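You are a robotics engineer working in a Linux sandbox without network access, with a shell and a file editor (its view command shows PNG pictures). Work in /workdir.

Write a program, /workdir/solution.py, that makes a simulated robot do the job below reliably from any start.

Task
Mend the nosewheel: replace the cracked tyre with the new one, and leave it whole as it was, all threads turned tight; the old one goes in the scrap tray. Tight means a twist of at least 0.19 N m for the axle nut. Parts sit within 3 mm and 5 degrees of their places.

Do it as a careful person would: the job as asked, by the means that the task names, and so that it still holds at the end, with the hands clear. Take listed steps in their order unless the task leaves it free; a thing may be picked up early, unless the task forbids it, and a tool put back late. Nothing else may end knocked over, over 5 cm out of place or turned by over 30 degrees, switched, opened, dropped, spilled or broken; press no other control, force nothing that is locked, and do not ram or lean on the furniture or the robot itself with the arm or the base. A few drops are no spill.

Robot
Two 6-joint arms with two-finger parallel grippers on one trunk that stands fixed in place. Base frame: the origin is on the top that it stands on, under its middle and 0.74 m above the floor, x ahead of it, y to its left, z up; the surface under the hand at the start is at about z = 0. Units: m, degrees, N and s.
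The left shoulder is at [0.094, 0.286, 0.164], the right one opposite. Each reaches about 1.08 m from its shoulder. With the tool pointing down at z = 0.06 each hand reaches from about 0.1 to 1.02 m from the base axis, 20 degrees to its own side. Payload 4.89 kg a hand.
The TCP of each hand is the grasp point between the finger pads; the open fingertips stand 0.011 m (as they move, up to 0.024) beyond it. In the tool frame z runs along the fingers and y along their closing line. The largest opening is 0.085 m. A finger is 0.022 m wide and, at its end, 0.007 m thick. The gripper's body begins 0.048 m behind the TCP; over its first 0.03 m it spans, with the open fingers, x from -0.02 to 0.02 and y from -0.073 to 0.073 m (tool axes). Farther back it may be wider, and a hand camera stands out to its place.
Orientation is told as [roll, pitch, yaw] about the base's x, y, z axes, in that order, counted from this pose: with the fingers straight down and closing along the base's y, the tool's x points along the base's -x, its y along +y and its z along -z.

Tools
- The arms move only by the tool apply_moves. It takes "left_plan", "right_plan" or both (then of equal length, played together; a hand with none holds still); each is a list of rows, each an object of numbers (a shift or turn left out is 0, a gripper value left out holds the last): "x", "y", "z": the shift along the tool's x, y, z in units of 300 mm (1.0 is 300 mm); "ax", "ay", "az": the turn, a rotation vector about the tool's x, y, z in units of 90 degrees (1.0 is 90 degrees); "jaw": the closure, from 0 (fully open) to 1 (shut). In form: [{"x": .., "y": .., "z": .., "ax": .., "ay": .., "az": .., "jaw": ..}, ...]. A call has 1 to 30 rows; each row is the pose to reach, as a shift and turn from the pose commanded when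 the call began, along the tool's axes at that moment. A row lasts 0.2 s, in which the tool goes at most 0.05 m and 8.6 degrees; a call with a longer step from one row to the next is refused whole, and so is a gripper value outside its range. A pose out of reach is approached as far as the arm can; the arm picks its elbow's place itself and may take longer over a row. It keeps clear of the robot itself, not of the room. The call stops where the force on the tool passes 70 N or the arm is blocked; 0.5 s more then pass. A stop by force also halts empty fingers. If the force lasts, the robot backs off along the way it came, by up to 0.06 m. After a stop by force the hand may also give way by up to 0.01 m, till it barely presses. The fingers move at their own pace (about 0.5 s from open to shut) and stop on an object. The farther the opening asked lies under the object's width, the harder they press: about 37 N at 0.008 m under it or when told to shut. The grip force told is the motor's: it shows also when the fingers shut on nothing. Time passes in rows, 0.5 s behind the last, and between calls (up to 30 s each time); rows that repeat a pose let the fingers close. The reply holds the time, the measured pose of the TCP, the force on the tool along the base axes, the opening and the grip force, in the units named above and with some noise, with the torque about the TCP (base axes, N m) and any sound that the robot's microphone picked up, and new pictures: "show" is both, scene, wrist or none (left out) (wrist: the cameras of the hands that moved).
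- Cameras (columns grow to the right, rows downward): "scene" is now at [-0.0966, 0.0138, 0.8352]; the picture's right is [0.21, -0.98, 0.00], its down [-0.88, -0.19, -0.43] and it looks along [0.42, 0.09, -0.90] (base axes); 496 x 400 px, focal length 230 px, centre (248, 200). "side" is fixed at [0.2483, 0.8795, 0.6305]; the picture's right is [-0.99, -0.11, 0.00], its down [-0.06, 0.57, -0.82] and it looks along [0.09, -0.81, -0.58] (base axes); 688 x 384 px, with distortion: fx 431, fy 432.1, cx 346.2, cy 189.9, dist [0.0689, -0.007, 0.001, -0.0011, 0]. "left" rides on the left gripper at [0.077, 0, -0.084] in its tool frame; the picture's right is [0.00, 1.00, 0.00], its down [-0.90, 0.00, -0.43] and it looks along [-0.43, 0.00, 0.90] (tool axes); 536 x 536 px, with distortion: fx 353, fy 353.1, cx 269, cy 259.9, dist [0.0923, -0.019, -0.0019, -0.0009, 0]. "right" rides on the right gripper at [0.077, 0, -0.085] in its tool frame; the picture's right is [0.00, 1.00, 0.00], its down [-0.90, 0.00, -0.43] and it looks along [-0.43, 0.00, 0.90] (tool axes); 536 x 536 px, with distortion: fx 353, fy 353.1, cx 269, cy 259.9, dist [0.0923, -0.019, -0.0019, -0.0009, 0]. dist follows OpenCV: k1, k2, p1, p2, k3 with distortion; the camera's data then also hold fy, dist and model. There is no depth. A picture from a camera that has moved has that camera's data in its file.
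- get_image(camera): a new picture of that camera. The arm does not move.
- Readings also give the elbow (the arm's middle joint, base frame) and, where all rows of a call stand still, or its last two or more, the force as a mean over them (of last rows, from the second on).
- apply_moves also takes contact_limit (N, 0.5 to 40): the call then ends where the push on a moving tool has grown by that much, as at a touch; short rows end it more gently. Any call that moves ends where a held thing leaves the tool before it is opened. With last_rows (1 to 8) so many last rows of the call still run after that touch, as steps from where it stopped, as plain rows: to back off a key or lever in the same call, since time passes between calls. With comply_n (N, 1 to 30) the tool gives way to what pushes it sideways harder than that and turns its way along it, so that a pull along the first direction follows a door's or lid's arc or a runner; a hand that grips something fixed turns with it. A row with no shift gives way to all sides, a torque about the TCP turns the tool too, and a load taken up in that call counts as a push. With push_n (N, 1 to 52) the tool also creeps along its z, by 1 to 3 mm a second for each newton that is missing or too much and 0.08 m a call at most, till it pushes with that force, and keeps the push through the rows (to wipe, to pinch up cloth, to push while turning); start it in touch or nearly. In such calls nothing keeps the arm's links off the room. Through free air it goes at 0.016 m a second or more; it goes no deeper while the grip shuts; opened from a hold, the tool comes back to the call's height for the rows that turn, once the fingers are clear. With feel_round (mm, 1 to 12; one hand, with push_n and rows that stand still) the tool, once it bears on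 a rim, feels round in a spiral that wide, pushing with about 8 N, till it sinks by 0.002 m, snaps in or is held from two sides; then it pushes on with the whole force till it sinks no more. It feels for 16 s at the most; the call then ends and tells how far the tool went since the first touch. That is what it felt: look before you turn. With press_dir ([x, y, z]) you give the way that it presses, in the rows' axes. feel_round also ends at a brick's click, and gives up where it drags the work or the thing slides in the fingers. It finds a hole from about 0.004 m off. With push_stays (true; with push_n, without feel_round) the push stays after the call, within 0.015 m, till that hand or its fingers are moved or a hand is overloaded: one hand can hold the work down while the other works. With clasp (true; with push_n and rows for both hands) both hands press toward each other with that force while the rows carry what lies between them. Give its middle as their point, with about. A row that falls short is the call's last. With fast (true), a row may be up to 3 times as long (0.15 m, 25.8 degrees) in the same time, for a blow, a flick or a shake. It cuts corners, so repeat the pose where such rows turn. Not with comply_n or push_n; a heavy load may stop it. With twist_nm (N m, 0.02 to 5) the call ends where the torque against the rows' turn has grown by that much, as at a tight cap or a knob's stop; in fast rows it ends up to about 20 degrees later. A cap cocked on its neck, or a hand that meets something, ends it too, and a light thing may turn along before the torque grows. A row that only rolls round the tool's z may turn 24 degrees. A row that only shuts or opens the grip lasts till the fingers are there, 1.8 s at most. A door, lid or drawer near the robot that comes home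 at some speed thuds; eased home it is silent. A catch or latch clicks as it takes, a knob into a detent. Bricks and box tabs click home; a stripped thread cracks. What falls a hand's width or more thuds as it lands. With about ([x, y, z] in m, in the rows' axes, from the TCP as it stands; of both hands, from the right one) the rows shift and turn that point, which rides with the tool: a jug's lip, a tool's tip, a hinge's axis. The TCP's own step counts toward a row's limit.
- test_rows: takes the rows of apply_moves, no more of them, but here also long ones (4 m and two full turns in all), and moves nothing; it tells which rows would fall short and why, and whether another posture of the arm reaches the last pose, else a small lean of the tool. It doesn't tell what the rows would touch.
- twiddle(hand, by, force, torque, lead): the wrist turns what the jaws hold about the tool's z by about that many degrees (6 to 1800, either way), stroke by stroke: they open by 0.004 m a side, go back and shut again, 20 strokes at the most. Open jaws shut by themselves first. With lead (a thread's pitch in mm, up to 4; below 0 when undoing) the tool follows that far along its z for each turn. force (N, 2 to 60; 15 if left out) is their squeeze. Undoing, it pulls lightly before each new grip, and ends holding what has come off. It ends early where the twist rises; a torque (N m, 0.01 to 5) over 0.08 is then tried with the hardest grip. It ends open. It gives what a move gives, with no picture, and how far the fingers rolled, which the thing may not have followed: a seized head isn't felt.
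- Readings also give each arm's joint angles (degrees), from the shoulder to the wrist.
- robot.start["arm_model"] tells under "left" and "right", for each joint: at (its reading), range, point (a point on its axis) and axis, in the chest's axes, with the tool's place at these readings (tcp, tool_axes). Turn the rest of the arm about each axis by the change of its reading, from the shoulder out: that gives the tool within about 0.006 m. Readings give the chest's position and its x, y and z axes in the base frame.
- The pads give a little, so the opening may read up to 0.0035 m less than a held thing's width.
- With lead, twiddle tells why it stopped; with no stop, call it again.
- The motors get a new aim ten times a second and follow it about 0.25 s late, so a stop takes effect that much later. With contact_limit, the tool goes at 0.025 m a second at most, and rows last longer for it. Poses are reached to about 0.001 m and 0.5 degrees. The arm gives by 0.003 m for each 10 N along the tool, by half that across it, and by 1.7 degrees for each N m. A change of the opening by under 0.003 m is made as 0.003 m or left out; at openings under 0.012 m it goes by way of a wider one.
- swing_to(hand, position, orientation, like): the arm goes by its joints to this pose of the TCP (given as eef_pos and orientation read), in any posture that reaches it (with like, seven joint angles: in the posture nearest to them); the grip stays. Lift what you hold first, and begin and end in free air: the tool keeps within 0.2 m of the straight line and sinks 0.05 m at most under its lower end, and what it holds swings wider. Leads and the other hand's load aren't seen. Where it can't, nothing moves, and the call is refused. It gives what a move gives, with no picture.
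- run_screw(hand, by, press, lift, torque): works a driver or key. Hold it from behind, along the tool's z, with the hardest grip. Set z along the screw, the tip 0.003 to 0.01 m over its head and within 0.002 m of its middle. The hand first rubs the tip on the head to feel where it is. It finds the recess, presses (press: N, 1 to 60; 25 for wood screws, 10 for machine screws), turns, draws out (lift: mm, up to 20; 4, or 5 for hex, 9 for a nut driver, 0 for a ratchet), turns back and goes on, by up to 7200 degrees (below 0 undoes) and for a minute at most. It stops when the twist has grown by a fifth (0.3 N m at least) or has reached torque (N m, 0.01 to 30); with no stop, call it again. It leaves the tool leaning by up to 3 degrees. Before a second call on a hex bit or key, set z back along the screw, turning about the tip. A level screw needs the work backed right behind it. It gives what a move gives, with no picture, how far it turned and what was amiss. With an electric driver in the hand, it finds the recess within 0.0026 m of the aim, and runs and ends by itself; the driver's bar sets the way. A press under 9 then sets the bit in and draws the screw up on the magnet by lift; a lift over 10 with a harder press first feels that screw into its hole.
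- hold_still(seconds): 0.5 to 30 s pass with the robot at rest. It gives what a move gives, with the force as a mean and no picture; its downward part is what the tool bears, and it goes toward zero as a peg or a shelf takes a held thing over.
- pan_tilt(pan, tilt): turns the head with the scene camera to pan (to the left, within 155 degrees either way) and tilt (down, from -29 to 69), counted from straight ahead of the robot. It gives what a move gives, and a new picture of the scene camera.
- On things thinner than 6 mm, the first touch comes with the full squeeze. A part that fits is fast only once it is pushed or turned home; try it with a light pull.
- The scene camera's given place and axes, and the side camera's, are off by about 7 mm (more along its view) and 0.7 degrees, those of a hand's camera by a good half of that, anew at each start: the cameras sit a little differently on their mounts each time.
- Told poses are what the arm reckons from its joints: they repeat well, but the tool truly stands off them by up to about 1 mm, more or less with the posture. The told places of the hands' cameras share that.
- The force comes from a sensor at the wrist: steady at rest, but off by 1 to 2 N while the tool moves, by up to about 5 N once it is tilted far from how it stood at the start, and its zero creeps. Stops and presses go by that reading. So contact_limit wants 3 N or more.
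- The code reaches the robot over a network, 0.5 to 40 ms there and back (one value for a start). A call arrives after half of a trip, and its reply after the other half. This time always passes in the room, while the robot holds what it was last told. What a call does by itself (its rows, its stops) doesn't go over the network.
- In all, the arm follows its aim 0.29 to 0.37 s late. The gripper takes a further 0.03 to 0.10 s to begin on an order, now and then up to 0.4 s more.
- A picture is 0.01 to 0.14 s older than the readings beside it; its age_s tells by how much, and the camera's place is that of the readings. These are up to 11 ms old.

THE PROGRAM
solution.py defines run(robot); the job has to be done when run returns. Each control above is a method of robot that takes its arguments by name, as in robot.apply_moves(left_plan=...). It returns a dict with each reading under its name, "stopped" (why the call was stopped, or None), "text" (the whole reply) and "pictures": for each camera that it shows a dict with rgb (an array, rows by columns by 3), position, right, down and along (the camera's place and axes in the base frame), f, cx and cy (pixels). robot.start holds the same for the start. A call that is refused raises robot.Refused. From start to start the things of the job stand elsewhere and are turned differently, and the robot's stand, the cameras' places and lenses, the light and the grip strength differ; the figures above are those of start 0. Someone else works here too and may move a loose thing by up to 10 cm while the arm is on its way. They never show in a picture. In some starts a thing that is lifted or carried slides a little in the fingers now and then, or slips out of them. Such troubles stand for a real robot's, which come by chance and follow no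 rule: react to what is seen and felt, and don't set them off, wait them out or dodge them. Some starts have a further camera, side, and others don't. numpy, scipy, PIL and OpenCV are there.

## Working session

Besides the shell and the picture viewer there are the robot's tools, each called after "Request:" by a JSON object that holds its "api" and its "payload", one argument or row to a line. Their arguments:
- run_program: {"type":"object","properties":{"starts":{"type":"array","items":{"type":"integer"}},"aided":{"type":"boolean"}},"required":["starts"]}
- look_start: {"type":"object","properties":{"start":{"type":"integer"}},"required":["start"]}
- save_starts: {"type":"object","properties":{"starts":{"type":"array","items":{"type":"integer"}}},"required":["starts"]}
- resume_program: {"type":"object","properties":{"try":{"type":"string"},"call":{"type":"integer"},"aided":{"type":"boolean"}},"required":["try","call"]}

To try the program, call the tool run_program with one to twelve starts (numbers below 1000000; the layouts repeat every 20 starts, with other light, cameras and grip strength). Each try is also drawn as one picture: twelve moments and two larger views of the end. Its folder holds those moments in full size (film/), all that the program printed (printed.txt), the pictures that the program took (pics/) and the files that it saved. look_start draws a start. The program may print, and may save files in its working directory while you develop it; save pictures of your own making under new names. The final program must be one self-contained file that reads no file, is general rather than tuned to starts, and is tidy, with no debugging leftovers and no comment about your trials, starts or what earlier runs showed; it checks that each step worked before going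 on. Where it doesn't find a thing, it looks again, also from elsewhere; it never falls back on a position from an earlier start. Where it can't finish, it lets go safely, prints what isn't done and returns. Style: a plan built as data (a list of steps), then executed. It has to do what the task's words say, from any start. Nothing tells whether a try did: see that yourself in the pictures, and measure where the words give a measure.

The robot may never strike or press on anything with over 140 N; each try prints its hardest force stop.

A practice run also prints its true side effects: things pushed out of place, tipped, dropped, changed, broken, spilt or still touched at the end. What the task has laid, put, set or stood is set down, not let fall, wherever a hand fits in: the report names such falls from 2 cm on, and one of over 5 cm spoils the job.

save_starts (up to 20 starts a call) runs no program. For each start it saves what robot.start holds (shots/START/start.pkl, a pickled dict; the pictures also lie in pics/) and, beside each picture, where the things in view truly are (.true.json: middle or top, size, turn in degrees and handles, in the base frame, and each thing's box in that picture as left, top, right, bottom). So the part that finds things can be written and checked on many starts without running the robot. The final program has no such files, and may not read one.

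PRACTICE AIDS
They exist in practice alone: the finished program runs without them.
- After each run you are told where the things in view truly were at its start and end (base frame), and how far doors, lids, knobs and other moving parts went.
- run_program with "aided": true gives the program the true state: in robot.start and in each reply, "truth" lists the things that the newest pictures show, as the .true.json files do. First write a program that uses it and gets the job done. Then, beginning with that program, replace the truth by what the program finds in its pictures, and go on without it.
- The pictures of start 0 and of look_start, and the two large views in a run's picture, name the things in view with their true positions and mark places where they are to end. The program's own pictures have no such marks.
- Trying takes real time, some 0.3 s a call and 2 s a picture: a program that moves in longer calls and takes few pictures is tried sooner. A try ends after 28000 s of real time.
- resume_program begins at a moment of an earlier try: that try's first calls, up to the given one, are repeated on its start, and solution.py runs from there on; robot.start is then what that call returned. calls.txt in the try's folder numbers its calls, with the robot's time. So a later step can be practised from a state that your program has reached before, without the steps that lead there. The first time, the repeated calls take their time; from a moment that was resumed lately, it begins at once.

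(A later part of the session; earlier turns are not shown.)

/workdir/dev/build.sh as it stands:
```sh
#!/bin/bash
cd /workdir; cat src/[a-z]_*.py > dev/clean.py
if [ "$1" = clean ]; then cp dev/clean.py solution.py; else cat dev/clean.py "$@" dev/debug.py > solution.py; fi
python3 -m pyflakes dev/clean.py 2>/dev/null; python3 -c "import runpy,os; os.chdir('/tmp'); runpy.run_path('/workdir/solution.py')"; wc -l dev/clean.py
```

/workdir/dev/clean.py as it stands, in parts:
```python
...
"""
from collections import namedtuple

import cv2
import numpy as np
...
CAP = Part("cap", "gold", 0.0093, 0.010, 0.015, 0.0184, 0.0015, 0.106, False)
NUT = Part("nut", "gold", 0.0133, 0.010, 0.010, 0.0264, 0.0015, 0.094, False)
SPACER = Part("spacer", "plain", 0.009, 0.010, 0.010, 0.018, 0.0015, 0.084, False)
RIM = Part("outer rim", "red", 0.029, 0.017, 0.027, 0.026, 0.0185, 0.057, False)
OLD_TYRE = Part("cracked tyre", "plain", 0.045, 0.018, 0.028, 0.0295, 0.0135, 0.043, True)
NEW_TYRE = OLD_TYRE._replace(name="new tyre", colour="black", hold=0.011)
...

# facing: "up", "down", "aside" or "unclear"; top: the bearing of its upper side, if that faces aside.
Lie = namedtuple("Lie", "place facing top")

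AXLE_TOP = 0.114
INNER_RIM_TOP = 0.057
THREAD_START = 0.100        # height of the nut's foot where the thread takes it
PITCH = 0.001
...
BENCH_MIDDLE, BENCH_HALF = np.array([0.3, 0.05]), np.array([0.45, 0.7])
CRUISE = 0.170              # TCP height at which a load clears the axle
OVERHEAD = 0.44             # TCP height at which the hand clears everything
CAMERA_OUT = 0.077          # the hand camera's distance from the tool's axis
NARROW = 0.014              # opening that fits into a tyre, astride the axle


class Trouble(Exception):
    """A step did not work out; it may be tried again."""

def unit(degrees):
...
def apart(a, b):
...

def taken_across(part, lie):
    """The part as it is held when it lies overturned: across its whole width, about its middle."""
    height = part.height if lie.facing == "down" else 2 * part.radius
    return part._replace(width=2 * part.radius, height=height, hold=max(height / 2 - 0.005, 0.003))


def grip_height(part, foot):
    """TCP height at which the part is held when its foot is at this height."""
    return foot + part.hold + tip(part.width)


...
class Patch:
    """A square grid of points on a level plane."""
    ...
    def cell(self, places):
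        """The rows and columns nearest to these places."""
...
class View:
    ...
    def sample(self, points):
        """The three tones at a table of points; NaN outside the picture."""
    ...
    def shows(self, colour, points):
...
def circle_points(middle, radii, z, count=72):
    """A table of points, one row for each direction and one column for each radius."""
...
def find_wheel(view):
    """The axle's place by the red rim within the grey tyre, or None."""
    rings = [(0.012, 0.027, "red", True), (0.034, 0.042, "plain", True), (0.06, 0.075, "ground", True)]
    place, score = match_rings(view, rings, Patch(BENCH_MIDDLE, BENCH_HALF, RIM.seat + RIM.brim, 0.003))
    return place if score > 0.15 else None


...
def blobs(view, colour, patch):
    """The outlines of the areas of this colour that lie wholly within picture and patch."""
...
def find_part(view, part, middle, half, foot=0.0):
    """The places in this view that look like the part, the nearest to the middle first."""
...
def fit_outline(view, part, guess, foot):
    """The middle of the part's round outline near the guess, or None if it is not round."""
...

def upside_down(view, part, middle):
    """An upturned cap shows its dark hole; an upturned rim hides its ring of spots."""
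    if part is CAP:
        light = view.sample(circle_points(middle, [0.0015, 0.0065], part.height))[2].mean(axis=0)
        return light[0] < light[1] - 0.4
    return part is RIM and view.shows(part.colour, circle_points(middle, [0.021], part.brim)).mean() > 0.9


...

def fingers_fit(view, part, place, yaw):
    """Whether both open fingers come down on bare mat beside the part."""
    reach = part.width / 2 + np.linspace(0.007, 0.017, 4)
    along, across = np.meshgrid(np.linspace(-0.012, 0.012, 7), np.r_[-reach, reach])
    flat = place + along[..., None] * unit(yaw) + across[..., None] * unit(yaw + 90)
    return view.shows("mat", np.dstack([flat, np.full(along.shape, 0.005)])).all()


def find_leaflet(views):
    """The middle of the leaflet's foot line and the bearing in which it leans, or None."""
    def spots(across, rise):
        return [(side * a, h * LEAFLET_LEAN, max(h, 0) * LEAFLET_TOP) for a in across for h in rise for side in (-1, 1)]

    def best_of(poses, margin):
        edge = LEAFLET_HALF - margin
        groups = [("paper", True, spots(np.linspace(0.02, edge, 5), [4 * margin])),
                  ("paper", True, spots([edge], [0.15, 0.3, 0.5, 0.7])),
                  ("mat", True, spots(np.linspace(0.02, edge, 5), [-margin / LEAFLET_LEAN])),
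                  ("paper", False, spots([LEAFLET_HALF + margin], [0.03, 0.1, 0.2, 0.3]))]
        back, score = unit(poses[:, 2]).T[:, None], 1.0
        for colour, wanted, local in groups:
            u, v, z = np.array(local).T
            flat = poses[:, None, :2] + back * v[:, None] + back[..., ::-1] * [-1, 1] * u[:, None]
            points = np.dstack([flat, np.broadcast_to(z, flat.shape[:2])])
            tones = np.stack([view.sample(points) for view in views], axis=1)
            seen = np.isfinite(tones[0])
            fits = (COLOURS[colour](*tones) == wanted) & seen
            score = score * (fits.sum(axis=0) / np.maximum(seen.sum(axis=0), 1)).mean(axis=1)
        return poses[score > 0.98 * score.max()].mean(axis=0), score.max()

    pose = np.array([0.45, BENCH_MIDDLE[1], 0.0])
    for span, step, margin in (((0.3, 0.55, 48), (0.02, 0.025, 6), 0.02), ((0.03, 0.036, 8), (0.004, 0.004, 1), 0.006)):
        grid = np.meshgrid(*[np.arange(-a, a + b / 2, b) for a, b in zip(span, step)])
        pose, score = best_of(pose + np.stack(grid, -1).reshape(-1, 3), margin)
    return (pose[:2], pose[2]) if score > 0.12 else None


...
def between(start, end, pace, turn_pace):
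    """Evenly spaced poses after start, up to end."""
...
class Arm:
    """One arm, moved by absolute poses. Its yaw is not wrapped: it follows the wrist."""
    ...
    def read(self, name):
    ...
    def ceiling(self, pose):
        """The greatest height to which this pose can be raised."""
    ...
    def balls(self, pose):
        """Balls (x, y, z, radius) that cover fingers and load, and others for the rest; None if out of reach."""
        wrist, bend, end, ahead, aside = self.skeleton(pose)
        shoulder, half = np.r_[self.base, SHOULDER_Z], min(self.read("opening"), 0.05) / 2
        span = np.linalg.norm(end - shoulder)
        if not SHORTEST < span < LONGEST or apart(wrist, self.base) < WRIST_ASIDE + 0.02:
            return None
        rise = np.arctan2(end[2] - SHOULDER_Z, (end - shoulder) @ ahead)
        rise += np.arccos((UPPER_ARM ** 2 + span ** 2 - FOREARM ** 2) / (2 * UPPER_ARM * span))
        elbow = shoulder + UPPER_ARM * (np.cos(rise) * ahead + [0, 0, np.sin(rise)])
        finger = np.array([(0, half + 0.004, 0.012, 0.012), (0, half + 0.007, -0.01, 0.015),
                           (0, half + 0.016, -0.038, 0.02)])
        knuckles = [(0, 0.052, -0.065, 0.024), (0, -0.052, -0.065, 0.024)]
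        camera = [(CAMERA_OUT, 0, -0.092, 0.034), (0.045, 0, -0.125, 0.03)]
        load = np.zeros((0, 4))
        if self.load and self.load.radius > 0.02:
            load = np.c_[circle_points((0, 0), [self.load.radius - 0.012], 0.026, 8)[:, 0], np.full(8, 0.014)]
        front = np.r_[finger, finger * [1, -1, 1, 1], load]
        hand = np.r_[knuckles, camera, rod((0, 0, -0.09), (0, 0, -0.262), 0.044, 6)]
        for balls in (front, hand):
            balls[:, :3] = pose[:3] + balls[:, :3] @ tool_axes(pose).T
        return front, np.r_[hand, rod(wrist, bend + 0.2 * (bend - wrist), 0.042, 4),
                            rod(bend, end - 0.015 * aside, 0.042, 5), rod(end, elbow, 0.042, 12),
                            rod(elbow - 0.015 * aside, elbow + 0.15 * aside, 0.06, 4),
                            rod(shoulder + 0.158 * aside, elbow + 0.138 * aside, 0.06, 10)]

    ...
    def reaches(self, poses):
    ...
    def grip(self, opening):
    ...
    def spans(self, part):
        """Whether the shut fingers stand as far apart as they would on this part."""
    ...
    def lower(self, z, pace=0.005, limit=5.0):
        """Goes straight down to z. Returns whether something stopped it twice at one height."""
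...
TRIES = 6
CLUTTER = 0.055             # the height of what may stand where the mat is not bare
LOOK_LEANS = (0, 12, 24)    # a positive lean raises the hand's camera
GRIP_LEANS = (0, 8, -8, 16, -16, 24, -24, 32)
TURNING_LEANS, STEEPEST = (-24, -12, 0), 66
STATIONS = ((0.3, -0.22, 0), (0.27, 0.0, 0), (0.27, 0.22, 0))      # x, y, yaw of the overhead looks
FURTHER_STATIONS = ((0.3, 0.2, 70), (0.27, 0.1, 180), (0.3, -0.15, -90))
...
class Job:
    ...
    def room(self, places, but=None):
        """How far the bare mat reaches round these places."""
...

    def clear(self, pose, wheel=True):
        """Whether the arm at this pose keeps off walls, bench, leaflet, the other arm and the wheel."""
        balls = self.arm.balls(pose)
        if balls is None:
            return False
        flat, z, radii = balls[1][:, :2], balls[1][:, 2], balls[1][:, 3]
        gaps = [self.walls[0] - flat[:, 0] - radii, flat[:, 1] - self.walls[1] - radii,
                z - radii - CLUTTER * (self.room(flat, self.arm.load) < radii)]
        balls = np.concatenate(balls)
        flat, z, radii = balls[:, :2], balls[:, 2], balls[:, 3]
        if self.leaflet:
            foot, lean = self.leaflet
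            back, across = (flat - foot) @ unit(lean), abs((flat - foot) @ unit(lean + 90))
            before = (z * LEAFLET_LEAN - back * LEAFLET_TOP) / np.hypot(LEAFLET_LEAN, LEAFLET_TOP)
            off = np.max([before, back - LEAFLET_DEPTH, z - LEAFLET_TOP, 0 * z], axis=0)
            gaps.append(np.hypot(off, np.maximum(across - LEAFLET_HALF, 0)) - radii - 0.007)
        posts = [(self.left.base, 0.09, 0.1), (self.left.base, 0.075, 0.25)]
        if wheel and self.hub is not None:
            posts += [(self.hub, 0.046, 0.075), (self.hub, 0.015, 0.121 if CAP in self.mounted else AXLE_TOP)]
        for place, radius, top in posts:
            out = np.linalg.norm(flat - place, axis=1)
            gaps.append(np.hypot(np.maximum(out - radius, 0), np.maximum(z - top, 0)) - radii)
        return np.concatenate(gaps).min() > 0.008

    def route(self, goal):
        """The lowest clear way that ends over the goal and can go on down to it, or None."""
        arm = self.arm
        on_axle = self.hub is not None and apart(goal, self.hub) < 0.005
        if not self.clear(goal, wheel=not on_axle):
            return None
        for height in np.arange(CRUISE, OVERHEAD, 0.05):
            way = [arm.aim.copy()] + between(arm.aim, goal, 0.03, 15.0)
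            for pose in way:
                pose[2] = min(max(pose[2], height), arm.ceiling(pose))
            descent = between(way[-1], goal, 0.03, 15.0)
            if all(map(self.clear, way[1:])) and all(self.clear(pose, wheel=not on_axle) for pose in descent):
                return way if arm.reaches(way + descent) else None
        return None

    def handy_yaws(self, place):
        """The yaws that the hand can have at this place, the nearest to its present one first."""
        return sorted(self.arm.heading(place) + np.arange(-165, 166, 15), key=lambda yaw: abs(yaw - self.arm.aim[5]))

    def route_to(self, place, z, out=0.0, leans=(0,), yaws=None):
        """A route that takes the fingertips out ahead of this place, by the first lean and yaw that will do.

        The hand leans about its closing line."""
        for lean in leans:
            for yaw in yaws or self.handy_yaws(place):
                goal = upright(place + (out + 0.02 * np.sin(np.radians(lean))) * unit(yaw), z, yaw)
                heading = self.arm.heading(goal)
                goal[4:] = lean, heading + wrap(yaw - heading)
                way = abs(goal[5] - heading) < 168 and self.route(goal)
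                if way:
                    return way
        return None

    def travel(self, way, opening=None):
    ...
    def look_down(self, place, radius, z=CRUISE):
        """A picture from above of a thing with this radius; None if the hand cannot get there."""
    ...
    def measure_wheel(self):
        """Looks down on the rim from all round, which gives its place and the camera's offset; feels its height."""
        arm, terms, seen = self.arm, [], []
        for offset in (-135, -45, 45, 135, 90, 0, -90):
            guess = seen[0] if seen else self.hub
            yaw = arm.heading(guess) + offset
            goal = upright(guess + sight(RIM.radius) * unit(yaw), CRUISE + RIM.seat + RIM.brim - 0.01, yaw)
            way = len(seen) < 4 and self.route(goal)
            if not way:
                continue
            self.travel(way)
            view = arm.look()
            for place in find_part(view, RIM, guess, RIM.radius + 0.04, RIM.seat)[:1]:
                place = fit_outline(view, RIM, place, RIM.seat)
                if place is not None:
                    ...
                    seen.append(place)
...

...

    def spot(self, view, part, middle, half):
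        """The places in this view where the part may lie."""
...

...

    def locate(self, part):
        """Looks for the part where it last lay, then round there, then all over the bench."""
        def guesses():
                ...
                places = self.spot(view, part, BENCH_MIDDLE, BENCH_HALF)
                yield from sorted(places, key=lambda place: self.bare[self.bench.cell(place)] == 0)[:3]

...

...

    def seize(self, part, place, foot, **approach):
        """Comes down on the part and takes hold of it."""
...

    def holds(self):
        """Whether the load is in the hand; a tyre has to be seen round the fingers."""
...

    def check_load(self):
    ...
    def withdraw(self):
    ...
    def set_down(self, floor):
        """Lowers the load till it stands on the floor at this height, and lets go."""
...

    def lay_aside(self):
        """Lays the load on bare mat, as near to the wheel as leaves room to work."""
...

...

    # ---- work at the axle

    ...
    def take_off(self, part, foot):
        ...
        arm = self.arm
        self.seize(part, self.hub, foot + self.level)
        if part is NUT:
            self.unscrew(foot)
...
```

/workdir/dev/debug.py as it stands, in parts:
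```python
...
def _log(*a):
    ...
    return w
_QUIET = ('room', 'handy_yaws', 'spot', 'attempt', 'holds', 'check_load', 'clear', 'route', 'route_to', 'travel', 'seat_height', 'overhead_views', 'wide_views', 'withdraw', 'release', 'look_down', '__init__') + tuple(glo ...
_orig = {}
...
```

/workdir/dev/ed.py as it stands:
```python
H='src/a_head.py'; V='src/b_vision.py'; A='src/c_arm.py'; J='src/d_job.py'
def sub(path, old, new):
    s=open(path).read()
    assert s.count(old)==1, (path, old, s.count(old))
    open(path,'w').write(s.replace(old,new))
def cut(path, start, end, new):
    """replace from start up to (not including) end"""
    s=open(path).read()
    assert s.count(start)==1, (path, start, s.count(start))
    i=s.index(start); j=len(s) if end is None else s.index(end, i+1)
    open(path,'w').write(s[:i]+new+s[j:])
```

View /workdir/m1.png

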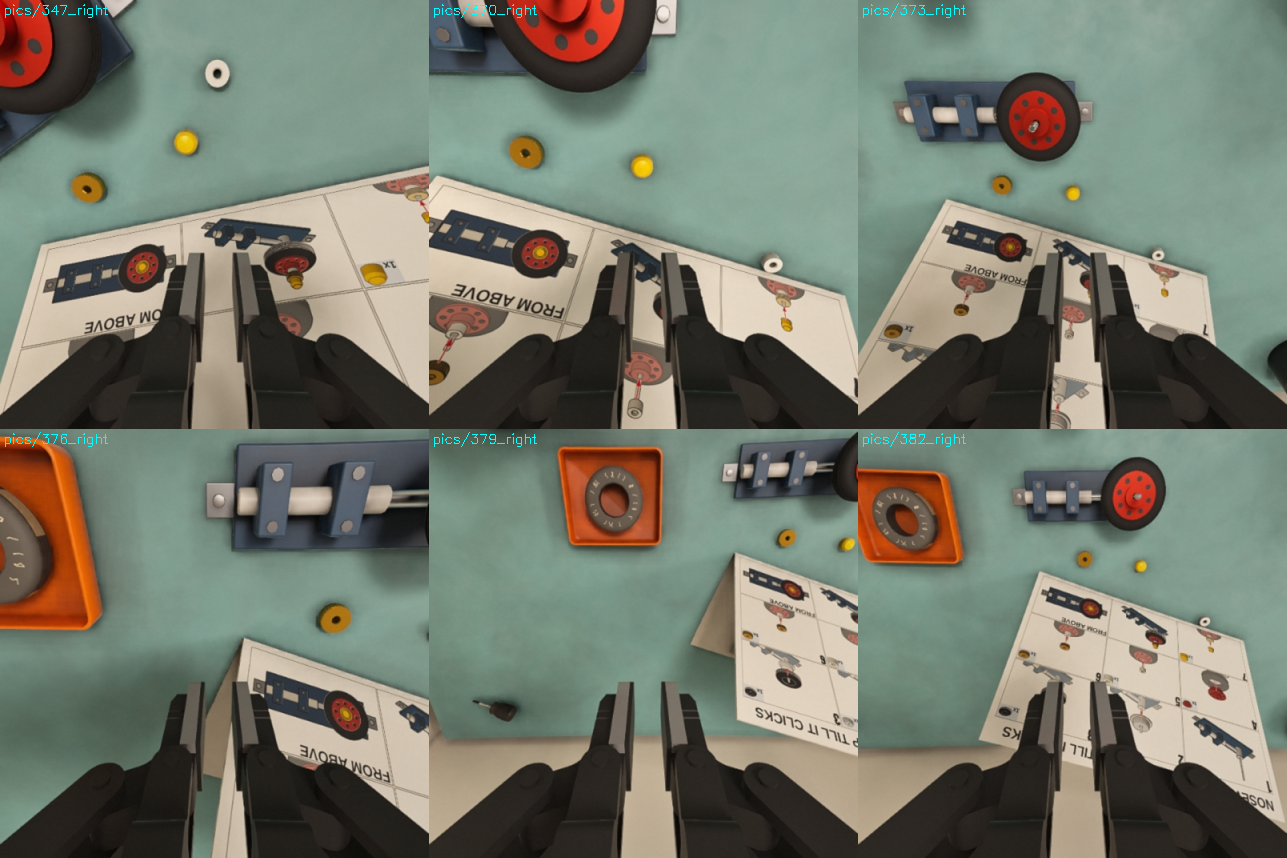

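```bash
cd /workdir; cp -r src /tmp/src_v2; cat > /tmp/e1.py <<'EOF'
exec(open('dev/ed.py').read())
sub(H,'''# facing: "up", "down", "aside" or "unclear"; top: the bearing of its upper side, if that faces aside.
Lie = namedtuple("Lie", "place facing top")
''','''# floor: the height of what it lies on; facing: "up", "down", "aside" or "unclear";
# top: the bearing of its upper side, if that faces aside.
Lie = namedtuple("Lie", "place floor facing top")
''')
sub(H,'''INNER_RIM_TOP = 0.057
''','''WHEEL_TOP = RIM.seat + RIM.brim
INNER_RIM_TOP = 0.057
''')
sub(H,'''NARROW = 0.014              # opening that fits into a tyre, astride the axle
''','''NARROW = 0.014              # opening that fits into a tyre, astride the axle
LOOK_LEANS = (0, 12, 24)    # a positive lean raises the hand's camera
GRIP_LEANS = (0, 8, -8, 16, -16, 24, -24, 32)
STEEPEST = 66               # the lean at which an overturned part is laid down
''')
cut(H,'def taken_across','def grip_height','''def grips(part, lie):
    """The ways to hold the part as it lies: its measures in that grip, the yaws (None for any) and the leans."""
    if lie.facing in ("up", "unclear"):
        return [(part, None, GRIP_LEANS)]
    height = part.height if lie.facing == "down" else 2 * part.radius
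    across = part._replace(width=2 * part.radius, height=height, hold=max(height / 2 - 0.005, 0.003))
    leans = sorted(GRIP_LEANS)
    if lie.facing == "down":
        return [(across, None, leans)]
    return [(across, [lie.top + 180], leans), (across, [lie.top], leans),
            (across._replace(width=part.height), [lie.top + 90, lie.top - 90], GRIP_LEANS)]


''')
sub(V,"Patch(BENCH_MIDDLE, BENCH_HALF, RIM.seat + RIM.brim, 0.003)","Patch(BENCH_MIDDLE, BENCH_HALF, WHEEL_TOP, 0.003)")
cut(V,'def upside_down','def fingers_fit','''def upside_down(view, part, middle, floor):
    """An upturned cap shows its dark hole; an upturned rim hides its ring of spots."""
    if part is CAP:
        light = view.sample(circle_points(middle, [0.0015, 0.0065], floor + part.height))[2].mean(axis=0)
        return light[0] < light[1] - 0.4
    return part is RIM and view.shows(part.colour, circle_points(middle, [0.021], floor + part.brim)).mean() > 0.9


def find_lie(view, part, guess, floor):
    """How the part near the guess lies, seen from above."""
    middle = fit_outline(view, part, guess, floor)
    if middle is not None:
        return Lie(middle, floor, "down" if upside_down(view, part, middle, floor) else "up", None)
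    lines = [] if part.ring else blobs(view, part.colour, Patch(guess, 1.8 * part.radius, floor + part.radius, 0.0002))
    if not lines:
        return Lie(guess, floor, "unclear", None)
    line = max(lines, key=cv2.contourArea)
    middle, sides, angle = cv2.minAreaRect(line)
    if min(sides) > 0.92 * 2 * part.radius:
        return Lie(np.array(middle), floor, "unclear", None)
    axis = angle + 90 * (sides[0] > sides[1])
    along, across = (line - middle) @ unit(axis), abs((line - middle) @ unit(axis + 90))
    ends = [np.ptp(np.r_[0, across[side * along > 0.42 * min(sides)]]) for side in (1, -1)]
    return Lie(np.array(middle), floor, "aside", axis + 180 * (ends[0] > ends[1]))


''')
sub(A,'min(self.read("opening"), 0.05) / 2','min(self.gap, 0.05) / 2')
sub(J,'''LOOK_LEANS = (0, 12, 24)    # a positive lean raises the hand's camera
GRIP_LEANS = (0, 8, -8, 16, -16, 24, -24, 32)
TURNING_LEANS, STEEPEST = (-24, -12, 0), 66
''','''BRUSH = 0.012               # how much nearer than usual the fingers may come where there is no other way
LOWEST = 0.02               # the least height of the TCP over the mat
''')
sub(J,'''    def clear(self, pose, wheel=True):''','''    def clear(self, pose, wheel=True, slack=0.0):''')
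sub(J,'''        balls = np.concatenate(balls)
''','''        balls = np.r_[balls[0] - [0, 0, 0, slack], balls[1]]
''')
cut(J,'    def route(self, goal):','    def handy_yaws','''    def route(self, goal, slack=0.0):
        """The lowest clear way that ends over the goal and can go on down to it, or None."""
        arm = self.arm
        wheel = self.hub is None or apart(goal, self.hub) > 0.005
        if not self.clear(goal, wheel, slack):
            return None
        for height in np.arange(CRUISE, OVERHEAD, 0.05):
            way = [arm.aim.copy()] + between(arm.aim, goal, 0.03, 15.0)
            for pose in way:
                pose[2] = min(max(pose[2], height), arm.ceiling(pose))
            descent = between(way[-1], goal, 0.03, 15.0)
            if all(map(self.clear, way[1:])) and all(self.clear(pose, wheel, slack) for pose in descent):
                return way if arm.reaches(way + descent) else None
        return None

''')
sub(J,"def route_to(self, place, z, out=0.0, leans=(0,), yaws=None):","def route_to(self, place, z, out=0.0, leans=(0,), yaws=None, slack=0.0):")
sub(J,"< 168 and self.route(goal)","< 168 and self.route(goal, slack)")
sub(J,"CRUISE + RIM.seat + RIM.brim - 0.01","CRUISE + WHEEL_TOP - 0.01")
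cut(J,'    def spot(self','    def locate(self','''    def floor(self, place):
        return WHEEL_TOP if apart(place, self.hub) < 0.04 else 0.0

    def spot(self, view, part, middle, half):
        """The places in this view, on the mat or on the wheel, where the part may lie; the nearest first."""
        others = [self.hub] + [place for name, place in self.places.items() if name != part.name]
        areas = [(middle, half, 0.0), (self.hub, 0.08, WHEEL_TOP)] if view else []
        places = [place for area in areas for place in find_part(view, part, *area)
                  if self.floor(place) == area[2] and all(apart(place, other) > 0.012 for other in others)]
        return sorted(places, key=lambda place: apart(place, middle))

    def unmistakable(self, part, place):
        """Whether nothing else is to be expected at this place that looks like the part."""
        at_wheel = part.colour != "plain" and apart(place, self.hub) < 0.07
        return part.ring or at_wheel or self.bare[self.bench.cell(place)] > 0

    def examine(self, part, guess):
        """A view from above and how the part lies in it, if it lies near the guess."""
        for _ in range(3):
            view = self.look_down(guess, part.radius)
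            for place in self.spot(view, part, guess, 0.16):
                if apart(guess, place) < 0.012:
                    lie = find_lie(view, part, place, self.floor(place))
                    if lie.facing in ("up", "down") or self.unmistakable(part, place):
                        return view, lie
                elif self.unmistakable(part, place):
                    guess = place
                    break
            else:
                return None
        return None

''')
sub(J,"key=lambda place: self.bare[self.bench.cell(place)] == 0)[:3]","key=lambda place: not self.unmistakable(part, place))[:3]")
cut(J,'    def seize(self','    def holds','''    def seize(self, part, foot, way):
        """Comes down on the part from the end of this way and takes hold of it."""
        arm, z = self.arm, grip_height(part, foot)
        arm.gap = gap_for(part)
        self.travel(way, arm.gap)
        arm.level = round(arm.aim[4])
        arm.lower(z, limit=7)
        if arm.pose()[2] > z + (0.013 if part.ring else 0.02):
            raise Trouble(f"the fingers met something above the {part.name}")
        arm.grip(part.width if part.ring else 0.0)
        if not part.ring and not arm.spans(part):
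            raise Trouble(f"the fingers did not close on the {part.name}")

''')
sub(H,'''def grip_height(part, foot):''','''def gap_for(part):
    """The opening at which the fingers come down on the part and leave it."""
    return NARROW if part.ring else part.width + 0.016


def grip_height(part, foot):''')
cut(J,'    def lay_aside(self):','    # ---- work at the axle','''    def free_places(self, part):
        """Places on bare mat with room for the part, the nearest to the wheel first."""
        flat, need = self.bench.points[..., :2], max(0.045, part.radius + 0.02)
        distance = np.linalg.norm(flat - self.hub, axis=2)
        free = (self.room(flat, part) > need) & (distance > need + 0.07)
        free &= np.linalg.norm(flat - self.left.base, axis=2) > 0.2
        while free.any():
            place = flat[free][np.argmin(distance[free])]
            yield place
            free &= np.linalg.norm(flat - place, axis=2) > 0.025

    def lay_aside(self):
        """Lays the load on the mat where the hand has room to work."""
        arm = self.arm
        for lean in dict.fromkeys((arm.level, 0)):
            for place in islice(self.free_places(arm.load), 120):
                way = self.route_to(place, LOWEST) and self.route_to(place, LOWEST, leans=[lean])
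                if way:
                    self.travel(way)
                    near = np.linalg.norm(self.bench.points[..., :2] - place, axis=2) < 0.025
                    self.bare[near] = np.minimum(self.bare[near], 0.04)
                    self.set_down(0.0)
                    return
        raise Trouble(f"there is no room for the {arm.load.name}")

    def way_to_grip(self, view, part, lie):
        """The part's measures in the best grip that there is room for, and the way to that grip."""
        for slack in (0.0, BRUSH):
            for held, yaws, leans in grips(part, lie):
                self.arm.gap = gap_for(held)
                yaws, out = free_yaws(view, held, lie.place, yaws or self.handy_yaws(lie.place))
                way = self.route_to(lie.place, grip_height(held, lie.floor), out, leans, yaws, slack)
                if way:
                    return held, way
        raise Trouble(f"the hand has no room to take the {part.name}")

    def pick_up(self, part):
        """Lifts the loose part. One that lies awkwardly is first moved, or turned up by quarters."""
        arm = self.arm
        for _ in range(TRIES):
            view, lie = self.locate(part)
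            held, way = self.way_to_grip(view, part, lie)
            self.seize(held, lie.floor, way)
            off_centre = np.linalg.norm(arm.aim[:3] - [*lie.place, grip_height(part, 0.0)]) > 0.003
            arm.load = held
            if held is not part:
                arm.level = STEEPEST
            self.withdraw()
            self.check_load()
            if lie.facing == "up" and arm.level == 0 and not off_centre:
                return
            self.lay_aside()
        raise Trouble(f"the {part.name} cannot be taken from straight above")

''')
sub(J,"        self.seize(part, self.hub, foot + self.level)\n","        self.seize(part, foot + self.level, self.route_to(self.hub, grip_height(part, foot)))\n")
sub(V,'def find_leaflet(views):','''def free_yaws(view, part, place, yaws):
    """The yaws at which the fingers miss the part's neighbours, and the shift that this needs."""
    for out in (0.0, 0.006) if part.width > 1.9 * part.radius else ():
        fitting = [yaw for yaw in yaws if fingers_fit(view, part, place + out * unit(yaw), yaw)]
        if fitting:
            return fitting, out
    return yaws, 0.0


def find_leaflet(views):''')
sub(H,"from collections import namedtuple\n","from collections import namedtuple\nfrom itertools import islice\n")
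sub('dev/debug.py',"_QUIET = ('room',","_QUIET = ('floor', 'unmistakable', 'free_places', 'room',")
EOF
python3 /tmp/e1.py
cat > dev/x_drop.py <<'EOF'


# fault injection: lets each part fall once, at a random moment of its carry
_play = Arm.play
_rng = np.random.default_rng()
_todo = {p.name: [int(_rng.integers(0, 2)), _rng.uniform(0.8, 8.0)] for p in (CAP, NUT, SPACER, RIM)}
if _rng.random() < 0.5:
    _todo[NEW_TYRE.name] = [0, _rng.uniform(0.8, 8.0)]
else:
    _todo[OLD_TYRE.name] = [0, _rng.uniform(0.8, 8.0)]
_state = {'load': None, 't': 0.0}
def _faulty_play(self, poses, opening=None, strict=True, **options):
    load = self.load
    if load is not _state['load']:
        old = _state['load']
        if old is not None and old.name in _todo: _todo[old.name][0] = 0
        _state['load'], _state['t'] = load, 0.0
    if load and load.name in _todo and _todo[load.name][0] == 0 and opening is None and self.level == 0:
        last = self.aim
        for k, pose in enumerate(poses):
            _state['t'] += max(0.2, np.linalg.norm((pose - last)[:3]) / 0.025 * ('contact_limit' in options)); last = pose
            if _state['t'] > _todo[load.name][1]:
                del _todo[load.name]
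                rows = self.rows(poses[:k + 2]); plan = rows['right_plan']
                for row in plan[k:]: row['jaw'] = float(1 - (0.02 if load.ring else load.width + 0.0045) / 0.085)
                self.reply = self.robot.apply_moves(**rows, **options); self.aim = self.pose()
                _log('=== DROP', load.name, round(_state['t'], 1), np.round(self.aim[:3] * 1e3))
                self.grip(load.width if load.ring else 0.0)
                raise Trouble('DROP')
        _state['t'] += 0.6
    return _play(self, poses, opening, strict, **options)
Arm.play = _faulty_play
EOF
dev/build.sh dev/x_drop.py
```

```text
1130 dev/clean.py
```

```bash
cd /workdir; python3 - <<'EOF'
exec(open('dev/ed.py').read())
sub(J,'''                way = self.route_to(place, LOWEST) and self.route_to(place, LOWEST, leans=[lean])
                if way:
''','''                way = self.route_to(place, LOWEST, leans=[lean])
                if way and (lean == 0 or self.route_to(place, LOWEST)):
''')
EOF
dev/build.sh dev/x_drop.py
```

```text
1130 dev/clean.py
```

Request:
{"api": "run_program", "payload": {
  "starts": [60,61,62,63,64,65,67,69,72,74,76,79],
  "aided": true
}}

```text
start 60: the program ran to its end; ended at 753 s after 496 calls; force stops 0; side effects: none; picture: runs/024_start60/film.png
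truly, at the start (base frame, m): tyre middle [0.316, 0.383, 0.014], turned 31.0 degrees; outer rim middle [0.24, 0.18, 0.07], turned -90.0 degrees; axle nut middle [0.24, 0.18, 0.099], turned -90.0 degrees; axle cap middle [0.24, 0.18, 0.113], turned -90.0 degrees; cracked tyre middle [0.24, 0.18, 0.057], turned -90.0 degrees; scrap tray top [0.27, -0.17, 0.004], turned -90.0 degrees; leaflet middle [0.589, 0.102, 0.133], turned -108.0 degrees; scrap tray middle [0.27, -0.17, 0.015], turned -90.0 degrees
truly, at the end (base frame, m): tyre middle [0.24, 0.18, 0.057], turned 30.0 degrees; outer rim middle [0.24, 0.18, 0.07], turned -133.0 degrees; axle nut middle [0.24, 0.18, 0.099], turned -7.0 degrees; axle cap middle [0.24, 0.18, 0.113], turned -84.0 degrees; cracked tyre middle [0.273, -0.17, 0.018], turned -95.0 degrees; scrap tray top [0.27, -0.17, 0.004], turned -90.0 degrees; scrap tray middle [0.27, -0.17, 0.015], turned -90.0 degrees
While trying to unscrew the nut: DROP.
While trying to lift the outer rim off: DROP.
While trying to put the cracked tyre into the tray: DROP.
While trying to fit the spacer: DROP.
While trying to press the cap on: DROP.
The nosewheel is mended.

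start 61: the program ran to its end; ended at 724 s after 504 calls; force stops 0; side effects: none; picture: runs/024_start61/film.png
truly, at the start (base frame, m): tyre middle [0.255, 0.4, 0.014], turned -91.0 degrees; outer rim middle [0.24, 0.18, 0.07], turned -90.0 degrees; axle spacer middle [0.24, 0.18, 0.089], turned -90.0 degrees; axle nut middle [0.24, 0.18, 0.099], turned -90.0 degrees; axle cap middle [0.24, 0.18, 0.113], turned -90.0 degrees; cracked tyre middle [0.24, 0.18, 0.057], turned -90.0 degrees; scrap tray top [0.27, -0.17, 0.004], turned -90.0 degrees; leaflet middle [0.551, 0.153, 0.133], turned -96.0 degrees; scrap tray middle [0.27, -0.17, 0.015], turned -90.0 degrees; duct tape middle [0.69, 0.63, 0.024], turned -78.0 degrees
truly, at the end (base frame, m): tyre middle [0.239, 0.18, 0.057], turned -97.0 degrees; outer rim middle [0.24, 0.18, 0.07], turned -117.0 degrees; axle spacer middle [0.24, 0.18, 0.089], turned -90.0 degrees; axle nut middle [0.24, 0.18, 0.099], turned -15.0 degrees; axle cap middle [0.24, 0.18, 0.113], turned -76.0 degrees; cracked tyre middle [0.27, -0.169, 0.018], turned -94.0 degrees; scrap tray top [0.27, -0.17, 0.004], turned -90.0 degrees; scrap tray middle [0.27, -0.17, 0.015], turned -90.0 degrees
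While trying to lift the outer rim off: DROP.
While trying to fit the new tyre: DROP.
While trying to fit the spacer: DROP.
While trying to screw the nut on tight: DROP.
While trying to press the cap on: DROP.
The nosewheel is mended.

start 62: the program ran to its end; ended at 1051 s after 754 calls; force stops 0; side effects: none; picture: runs/024_start62/film.png
truly, at the start (base frame, m): tyre middle [0.156, 0.201, 0.014], turned -95.0 degrees; outer rim middle [0.24, -0.02, 0.07], turned -90.0 degrees; axle nut middle [0.24, -0.02, 0.099], turned -90.0 degrees; axle cap middle [0.24, -0.02, 0.113], turned -90.0 degrees; cracked tyre middle [0.24, -0.02, 0.057], turned -90.0 degrees; scrap tray top [0.27, -0.37, 0.004], turned -90.0 degrees; leaflet middle [0.569, -0.19, 0.133], turned -79.0 degrees; stubby screwdriver middle [0.69, -0.66, 0.017], turned -110.0 degrees
truly, at the end (base frame, m): tyre middle [0.239, -0.02, 0.057], turned -101.0 degrees; outer rim middle [0.24, -0.02, 0.07], turned -98.0 degrees; axle nut middle [0.24, -0.02, 0.099], turned -1.0 degrees; axle cap middle [0.24, -0.02, 0.113], turned 57.0 degrees; cracked tyre middle [0.271, -0.369, 0.018], turned -163.0 degrees; scrap tray top [0.272, -0.366, 0.004], turned -90.0 degrees; leaflet middle [0.569, -0.19, 0.133], turned -79.0 degrees
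While trying to pull the cap off: DROP.
While trying to pull the cap off: the cap is not in sight.
While trying to pull the cap off: the cap is not in sight.
While trying to lift the spacer off: DROP.
While trying to lift the outer rim off: stopped in row 3 (right hand): the held thing left the tool; the commanded pose is now the measured one.
While trying to lift the outer rim off: DROP.
While trying to fit the new tyre: DROP.
While trying to screw the nut on tight: DROP.
The nosewheel is mended.

start 63: the program ran to its end; ended at 708 s after 491 calls; force stops 0; side effects: none; picture: runs/024_start63/film.png
truly, at the start (base frame, m): tyre middle [0.367, 0.219, 0.014], turned -69.0 degrees; outer rim middle [0.24, 0.23, 0.07], turned -90.0 degrees; axle nut middle [0.24, 0.23, 0.099], turned -90.0 degrees; axle cap middle [0.24, 0.23, 0.113], turned -90.0 degrees; cracked tyre middle [0.24, 0.23, 0.057], turned -90.0 degrees; scrap tray top [0.27, -0.12, 0.004], turned -90.0 degrees; leaflet middle [0.587, 0.084, 0.133], turned -92.0 degrees
truly, at the end (base frame, m): tyre middle [0.24, 0.23, 0.057], turned -75.0 degrees; outer rim middle [0.24, 0.23, 0.07], turned -54.0 degrees; axle nut middle [0.24, 0.23, 0.099], turned -99.0 degrees; axle cap middle [0.24, 0.23, 0.113], turned -89.0 degrees; cracked tyre middle [0.271, -0.12, 0.018], turned -91.0 degrees; scrap tray top [0.27, -0.12, 0.004], turned -90.0 degrees; scrap tray middle [0.27, -0.12, 0.015], turned -90.0 degrees
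While trying to pull the cap off: DROP.
While trying to put the cracked tyre into the tray: DROP.
While trying to fit the outer rim: DROP.
While trying to fit the spacer: DROP.
While trying to screw the nut on tight: DROP.
The nosewheel is mended.

start 64: the program ran to its end; ended at 736 s after 488 calls; force stops 0; side effects: none; picture: runs/024_start64/film.png
truly, at the start (base frame, m): tyre middle [0.292, 0.189, 0.014], turned 9.0 degrees; outer rim middle [0.19, 0.13, 0.07], turned -90.0 degrees; axle nut middle [0.19, 0.13, 0.099], turned -90.0 degrees; axle cap middle [0.19, 0.13, 0.113], turned -90.0 degrees; cracked tyre middle [0.19, 0.13, 0.057], turned -90.0 degrees; scrap tray top [0.22, -0.22, 0.004], turned -90.0 degrees; leaflet middle [0.517, -0.069, 0.133], turned -81.0 degrees
truly, at the end (base frame, m): tyre middle [0.19, 0.13, 0.057], turned 15.0 degrees; outer rim middle [0.19, 0.13, 0.07], turned -155.0 degrees; axle nut middle [0.19, 0.13, 0.099], turned -26.0 degrees; axle cap middle [0.19, 0.13, 0.113], turned -59.0 degrees; cracked tyre middle [0.22, -0.221, 0.018], turned -88.0 degrees; scrap tray top [0.22, -0.22, 0.004], turned -90.0 degrees; scrap tray middle [0.22, -0.22, 0.015], turned -90.0 degrees; leaflet middle [0.517, -0.069, 0.133], turned -81.0 degrees
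While trying to pull the cap off: DROP.
While trying to unscrew the nut: DROP.
While trying to lift the spacer off: DROP.
While trying to lift the outer rim off: DROP.
While trying to put the cracked tyre into the tray: DROP.
The nosewheel is mended.

start 65: the program ran to its end; ended at 886 s after 618 calls; force stops 0; side effects: none; picture: runs/024_start65/film.png
truly, at the start (base frame, m): tyre middle [0.112, 0.262, 0.014], turned 124.0 degrees; outer rim middle [0.24, 0.23, 0.07], turned -90.0 degrees; axle nut middle [0.24, 0.23, 0.099], turned -90.0 degrees; axle cap middle [0.24, 0.23, 0.113], turned -90.0 degrees; cracked tyre middle [0.24, 0.23, 0.057], turned -90.0 degrees; scrap tray top [0.27, -0.12, 0.004], turned -90.0 degrees; leaflet middle [0.511, 0.25, 0.133], turned -93.0 degrees
truly, at the end (base frame, m): tyre middle [0.239, 0.23, 0.057], turned 134.0 degrees; outer rim middle [0.24, 0.23, 0.07], turned -99.0 degrees; axle nut middle [0.24, 0.23, 0.099], turned -27.0 degrees; axle cap middle [0.24, 0.23, 0.113], turned -102.0 degrees; cracked tyre middle [0.267, -0.124, 0.018], turned -89.0 degrees; scrap tray top [0.265, -0.122, 0.004], turned -88.0 degrees; scrap tray middle [0.265, -0.122, 0.015], turned -88.0 degrees
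While trying to pull the cap off: DROP.
While trying to pull the cap off: stopped in row 4 (right hand): the held thing left the tool; the commanded pose is now the measured one.
While trying to pull the cap off: stopped in row 12 (right hand): the held thing left the tool; the commanded pose is now the measured one.
While trying to lift the spacer off: DROP.
While trying to fit the new tyre: the new tyre is not in the hand.
While trying to fit the new tyre: DROP.
While trying to fit the outer rim: DROP.
While trying to screw the nut on tight: DROP.
The nosewheel is mended.

start 67: the program ran to its end; ended at 765 s after 513 calls; force stops 0; side effects: none; picture: runs/024_start67/film.png
truly, at the start (base frame, m): tyre middle [0.18, 0.288, 0.014], turned 14.0 degrees; outer rim middle [0.24, 0.08, 0.07], turned -90.0 degrees; axle nut middle [0.24, 0.08, 0.099], turned -90.0 degrees; axle cap middle [0.24, 0.08, 0.113], turned -90.0 degrees; cracked tyre middle [0.24, 0.08, 0.057], turned -90.0 degrees; scrap tray top [0.27, -0.27, 0.004], turned -90.0 degrees; leaflet middle [0.557, -0.115, 0.133], turned -102.0 degrees; stubby screwdriver middle [0.69, -0.56, 0.017], turned -110.0 degrees; scrap tray middle [0.27, -0.27, 0.015], turned -90.0 degrees
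truly, at the end (base frame, m): tyre middle [0.24, 0.08, 0.057], turned 14.0 degrees; outer rim middle [0.24, 0.08, 0.07], turned -60.0 degrees; axle spacer middle [0.241, 0.08, 0.089], turned 145.0 degrees; axle nut middle [0.24, 0.08, 0.099], turned -29.0 degrees; axle cap middle [0.24, 0.08, 0.113], turned -165.0 degrees; cracked tyre middle [0.272, -0.269, 0.018], turned -96.0 degrees; scrap tray top [0.27, -0.27, 0.004], turned -90.0 degrees; scrap tray middle [0.27, -0.27, 0.015], turned -90.0 degrees
While trying to lift the spacer off: DROP.
While trying to fit the new tyre: DROP.
While trying to fit the outer rim: DROP.
While trying to fit the spacer: the fingers did not close on the spacer.
While trying to screw the nut on tight: DROP.
While trying to press the cap on: DROP.
The nosewheel is mended.

start 69: the program ran to its end; ended at 842 s after 596 calls; force stops 0; side effects: none; picture: runs/024_start69/film.png
truly, at the start (base frame, m): tyre middle [0.372, 0.411, 0.014], turned -157.0 degrees; outer rim middle [0.19, 0.23, 0.07], turned -90.0 degrees; axle nut middle [0.19, 0.23, 0.099], turned -90.0 degrees; axle cap middle [0.19, 0.23, 0.113], turned -90.0 degrees; cracked tyre middle [0.19, 0.23, 0.057], turned -90.0 degrees; scrap tray top [0.22, -0.12, 0.004], turned -90.0 degrees; leaflet middle [0.478, 0.018, 0.133], turned -92.0 degrees; scrap tray middle [0.22, -0.12, 0.015], turned -90.0 degrees; duct tape middle [0.64, 0.68, 0.024], turned -78.0 degrees
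truly, at the end (base frame, m): tyre middle [0.19, 0.231, 0.057], turned -152.0 degrees; outer rim middle [0.19, 0.23, 0.07], turned -118.0 degrees; axle nut middle [0.19, 0.23, 0.099], turned -17.0 degrees; axle cap middle [0.19, 0.23, 0.113], turned -77.0 degrees; cracked tyre middle [0.222, -0.119, 0.018], turned -89.0 degrees; scrap tray top [0.22, -0.12, 0.004], turned -90.0 degrees
While trying to unscrew the nut: DROP.
While trying to lift the spacer off: DROP.
While trying to lift the outer rim off: stopped in row 5 (right hand): the held thing left the tool; the commanded pose is now the measured one.
While trying to lift the outer rim off: DROP.
While trying to fit the new tyre: DROP.
While trying to fit the outer rim: stopped in row 3 (right hand): the held thing left the tool; the commanded pose is now the measured one.
While trying to fit the outer rim: stopped in row 3 (right hand): the held thing left the tool; the commanded pose is now the measured one.
While trying to screw the nut on tight: the fingers did not close on the nut.
While trying to press the cap on: DROP.
The nosewheel is mended.

start 72: the program ran to its end; ended at 789 s after 569 calls; force stops 0; side effects: none; picture: runs/024_start72/film.png
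truly, at the start (base frame, m): tyre middle [0.141, 0.267, 0.014], turned 50.0 degrees; outer rim middle [0.14, 0.13, 0.07], turned -90.0 degrees; axle spacer middle [0.14, 0.13, 0.089], turned -90.0 degrees; axle nut middle [0.14, 0.13, 0.099], turned -90.0 degrees; axle cap middle [0.14, 0.13, 0.113], turned -90.0 degrees; cracked tyre middle [0.14, 0.13, 0.057], turned -90.0 degrees; scrap tray top [0.17, -0.22, 0.004], turned -90.0 degrees; leaflet middle [0.451, 0.125, 0.133], turned -93.0 degrees; duct tape middle [0.59, 0.58, 0.024], turned -78.0 degrees
truly, at the end (base frame, m): tyre middle [0.141, 0.13, 0.057], turned 46.0 degrees; outer rim middle [0.14, 0.13, 0.07], turned -113.0 degrees; axle spacer middle [0.14, 0.13, 0.089], turned -159.0 degrees; axle nut middle [0.14, 0.13, 0.099], turned -22.0 degrees; axle cap middle [0.14, 0.13, 0.113], turned -99.0 degrees; cracked tyre middle [0.174, -0.22, 0.018], turned -13.0 degrees; scrap tray top [0.173, -0.221, 0.004], turned -90.0 degrees
While trying to pull the cap off: DROP.
While trying to lift the spacer off: DROP.
While trying to lift the outer rim off: DROP.
While trying to fit the new tyre: DROP.
While trying to screw the nut on tight: DROP.
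The nosewheel is mended.

start 74: the program ran to its end; ended at 456 s after 352 calls; force stops 0; side effects: gear worn was dropped, not set down; picture: runs/024_start74/film.png
truly, at the start (base frame, m): tyre middle [0.179, 0.266, 0.014], turned -2.0 degrees; outer rim middle [0.14, 0.13, 0.07], turned -90.0 degrees; axle spacer middle [0.14, 0.13, 0.089], turned -90.0 degrees; axle nut middle [0.14, 0.13, 0.099], turned -90.0 degrees; axle cap middle [0.14, 0.13, 0.113], turned -90.0 degrees; cracked tyre middle [0.14, 0.13, 0.057], turned -90.0 degrees; scrap tray top [0.17, -0.22, 0.004], turned -90.0 degrees; leaflet middle [0.46, 0.075, 0.133], turned -83.0 degrees; duct tape middle [0.59, 0.58, 0.024], turned -78.0 degrees
truly, at the end (base frame, m): inner rim middle [0.14, 0.13, 0.049], turned -90.0 degrees; tyre middle [0.179, 0.266, 0.014], turned -2.0 degrees; outer rim middle [0.22, 0.0, 0.014], turned -51.0 degrees; axle spacer middle [0.241, 0.19, 0.005], turned -73.0 degrees; axle nut middle [0.235, 0.065, 0.005], turned -108.0 degrees; axle cap middle [0.255, 0.129, 0.008], turned -80.0 degrees; cracked tyre middle [0.164, -0.122, 0.031], turned -40.0 degrees; scrap tray top [0.169, -0.225, 0.004], turned -90.0 degrees
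While trying to pull the cap off: DROP.
While trying to lift the spacer off: DROP.
While trying to lift the outer rim off: DROP.
While trying to put the cracked tyre into the tray: DROP.
While trying to put the cracked tyre into the tray: the fingers met something above the cracked tyre.
While trying to put the cracked tyre into the tray: the fingers met something above the cracked tyre.
While trying to put the cracked tyre into the tray: the fingers met something above the cracked tyre.
While trying to put the cracked tyre into the tray: the fingers met something above the cracked tyre.
While trying to put the cracked tyre into the tray: the fingers met something above the cracked tyre.
Not done: put the cracked tyre into the tray; fit the new tyre; fit the outer rim; fit the spacer; screw the nut on tight; press the cap on

start 76: the program ran to its end; ended at 779 s after 509 calls; force stops 0; side effects: none; picture: runs/024_start76/film.png
truly, at the start (base frame, m): tyre middle [0.243, 0.104, 0.014], turned -54.0 degrees; outer rim middle [0.14, 0.23, 0.07], turned -90.0 degrees; axle nut middle [0.14, 0.23, 0.099], turned -90.0 degrees; axle cap middle [0.14, 0.23, 0.113], turned -90.0 degrees; cracked tyre middle [0.14, 0.23, 0.057], turned -90.0 degrees; scrap tray top [0.17, -0.12, 0.004], turned -90.0 degrees; leaflet middle [0.453, 0.142, 0.133], turned -85.0 degrees; scrap tray middle [0.17, -0.12, 0.015], turned -90.0 degrees
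truly, at the end (base frame, m): tyre middle [0.14, 0.23, 0.057], turned -55.0 degrees; outer rim middle [0.14, 0.23, 0.07], turned -95.0 degrees; axle nut middle [0.14, 0.23, 0.099], turned -45.0 degrees; axle cap middle [0.14, 0.23, 0.113], turned -166.0 degrees; cracked tyre middle [0.171, -0.118, 0.018], turned -117.0 degrees; scrap tray top [0.17, -0.115, 0.004], turned -90.0 degrees
While trying to unscrew the nut: DROP.
While trying to lift the outer rim off: DROP.
While trying to put the cracked tyre into the tray: DROP.
While trying to fit the spacer: DROP.
While trying to press the cap on: DROP.
The nosewheel is mended.

start 79: the program ran to its end; ended at 749 s after 480 calls; force stops 0; side effects: none; picture: runs/024_start79/film.png
truly, at the start (base frame, m): tyre middle [0.286, 0.35, 0.014], turned -27.0 degrees; outer rim middle [0.19, 0.23, 0.07], turned -90.0 degrees; axle nut middle [0.19, 0.23, 0.099], turned -90.0 degrees; axle cap middle [0.19, 0.23, 0.113], turned -90.0 degrees; cracked tyre middle [0.19, 0.23, 0.057], turned -90.0 degrees; scrap tray top [0.22, -0.12, 0.004], turned -90.0 degrees; leaflet middle [0.535, 0.075, 0.133], turned -99.0 degrees; duct tape middle [0.64, 0.68, 0.024], turned -78.0 degrees; scrap tray middle [0.22, -0.12, 0.015], turned -90.0 degrees
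truly, at the end (base frame, m): tyre middle [0.19, 0.23, 0.057], turned -24.0 degrees; outer rim middle [0.19, 0.23, 0.07], turned -148.0 degrees; axle nut middle [0.19, 0.23, 0.099], turned -117.0 degrees; axle cap middle [0.19, 0.23, 0.113], turned -89.0 degrees; cracked tyre middle [0.219, -0.121, 0.018], turned -88.0 degrees; scrap tray top [0.22, -0.12, 0.004], turned -90.0 degrees
While trying to pull the cap off: DROP.
While trying to lift the outer rim off: DROP.
While trying to fit the new tyre: DROP.
While trying to fit the spacer: DROP.
While trying to screw the nut on tight: DROP.
The nosewheel is mended.
```

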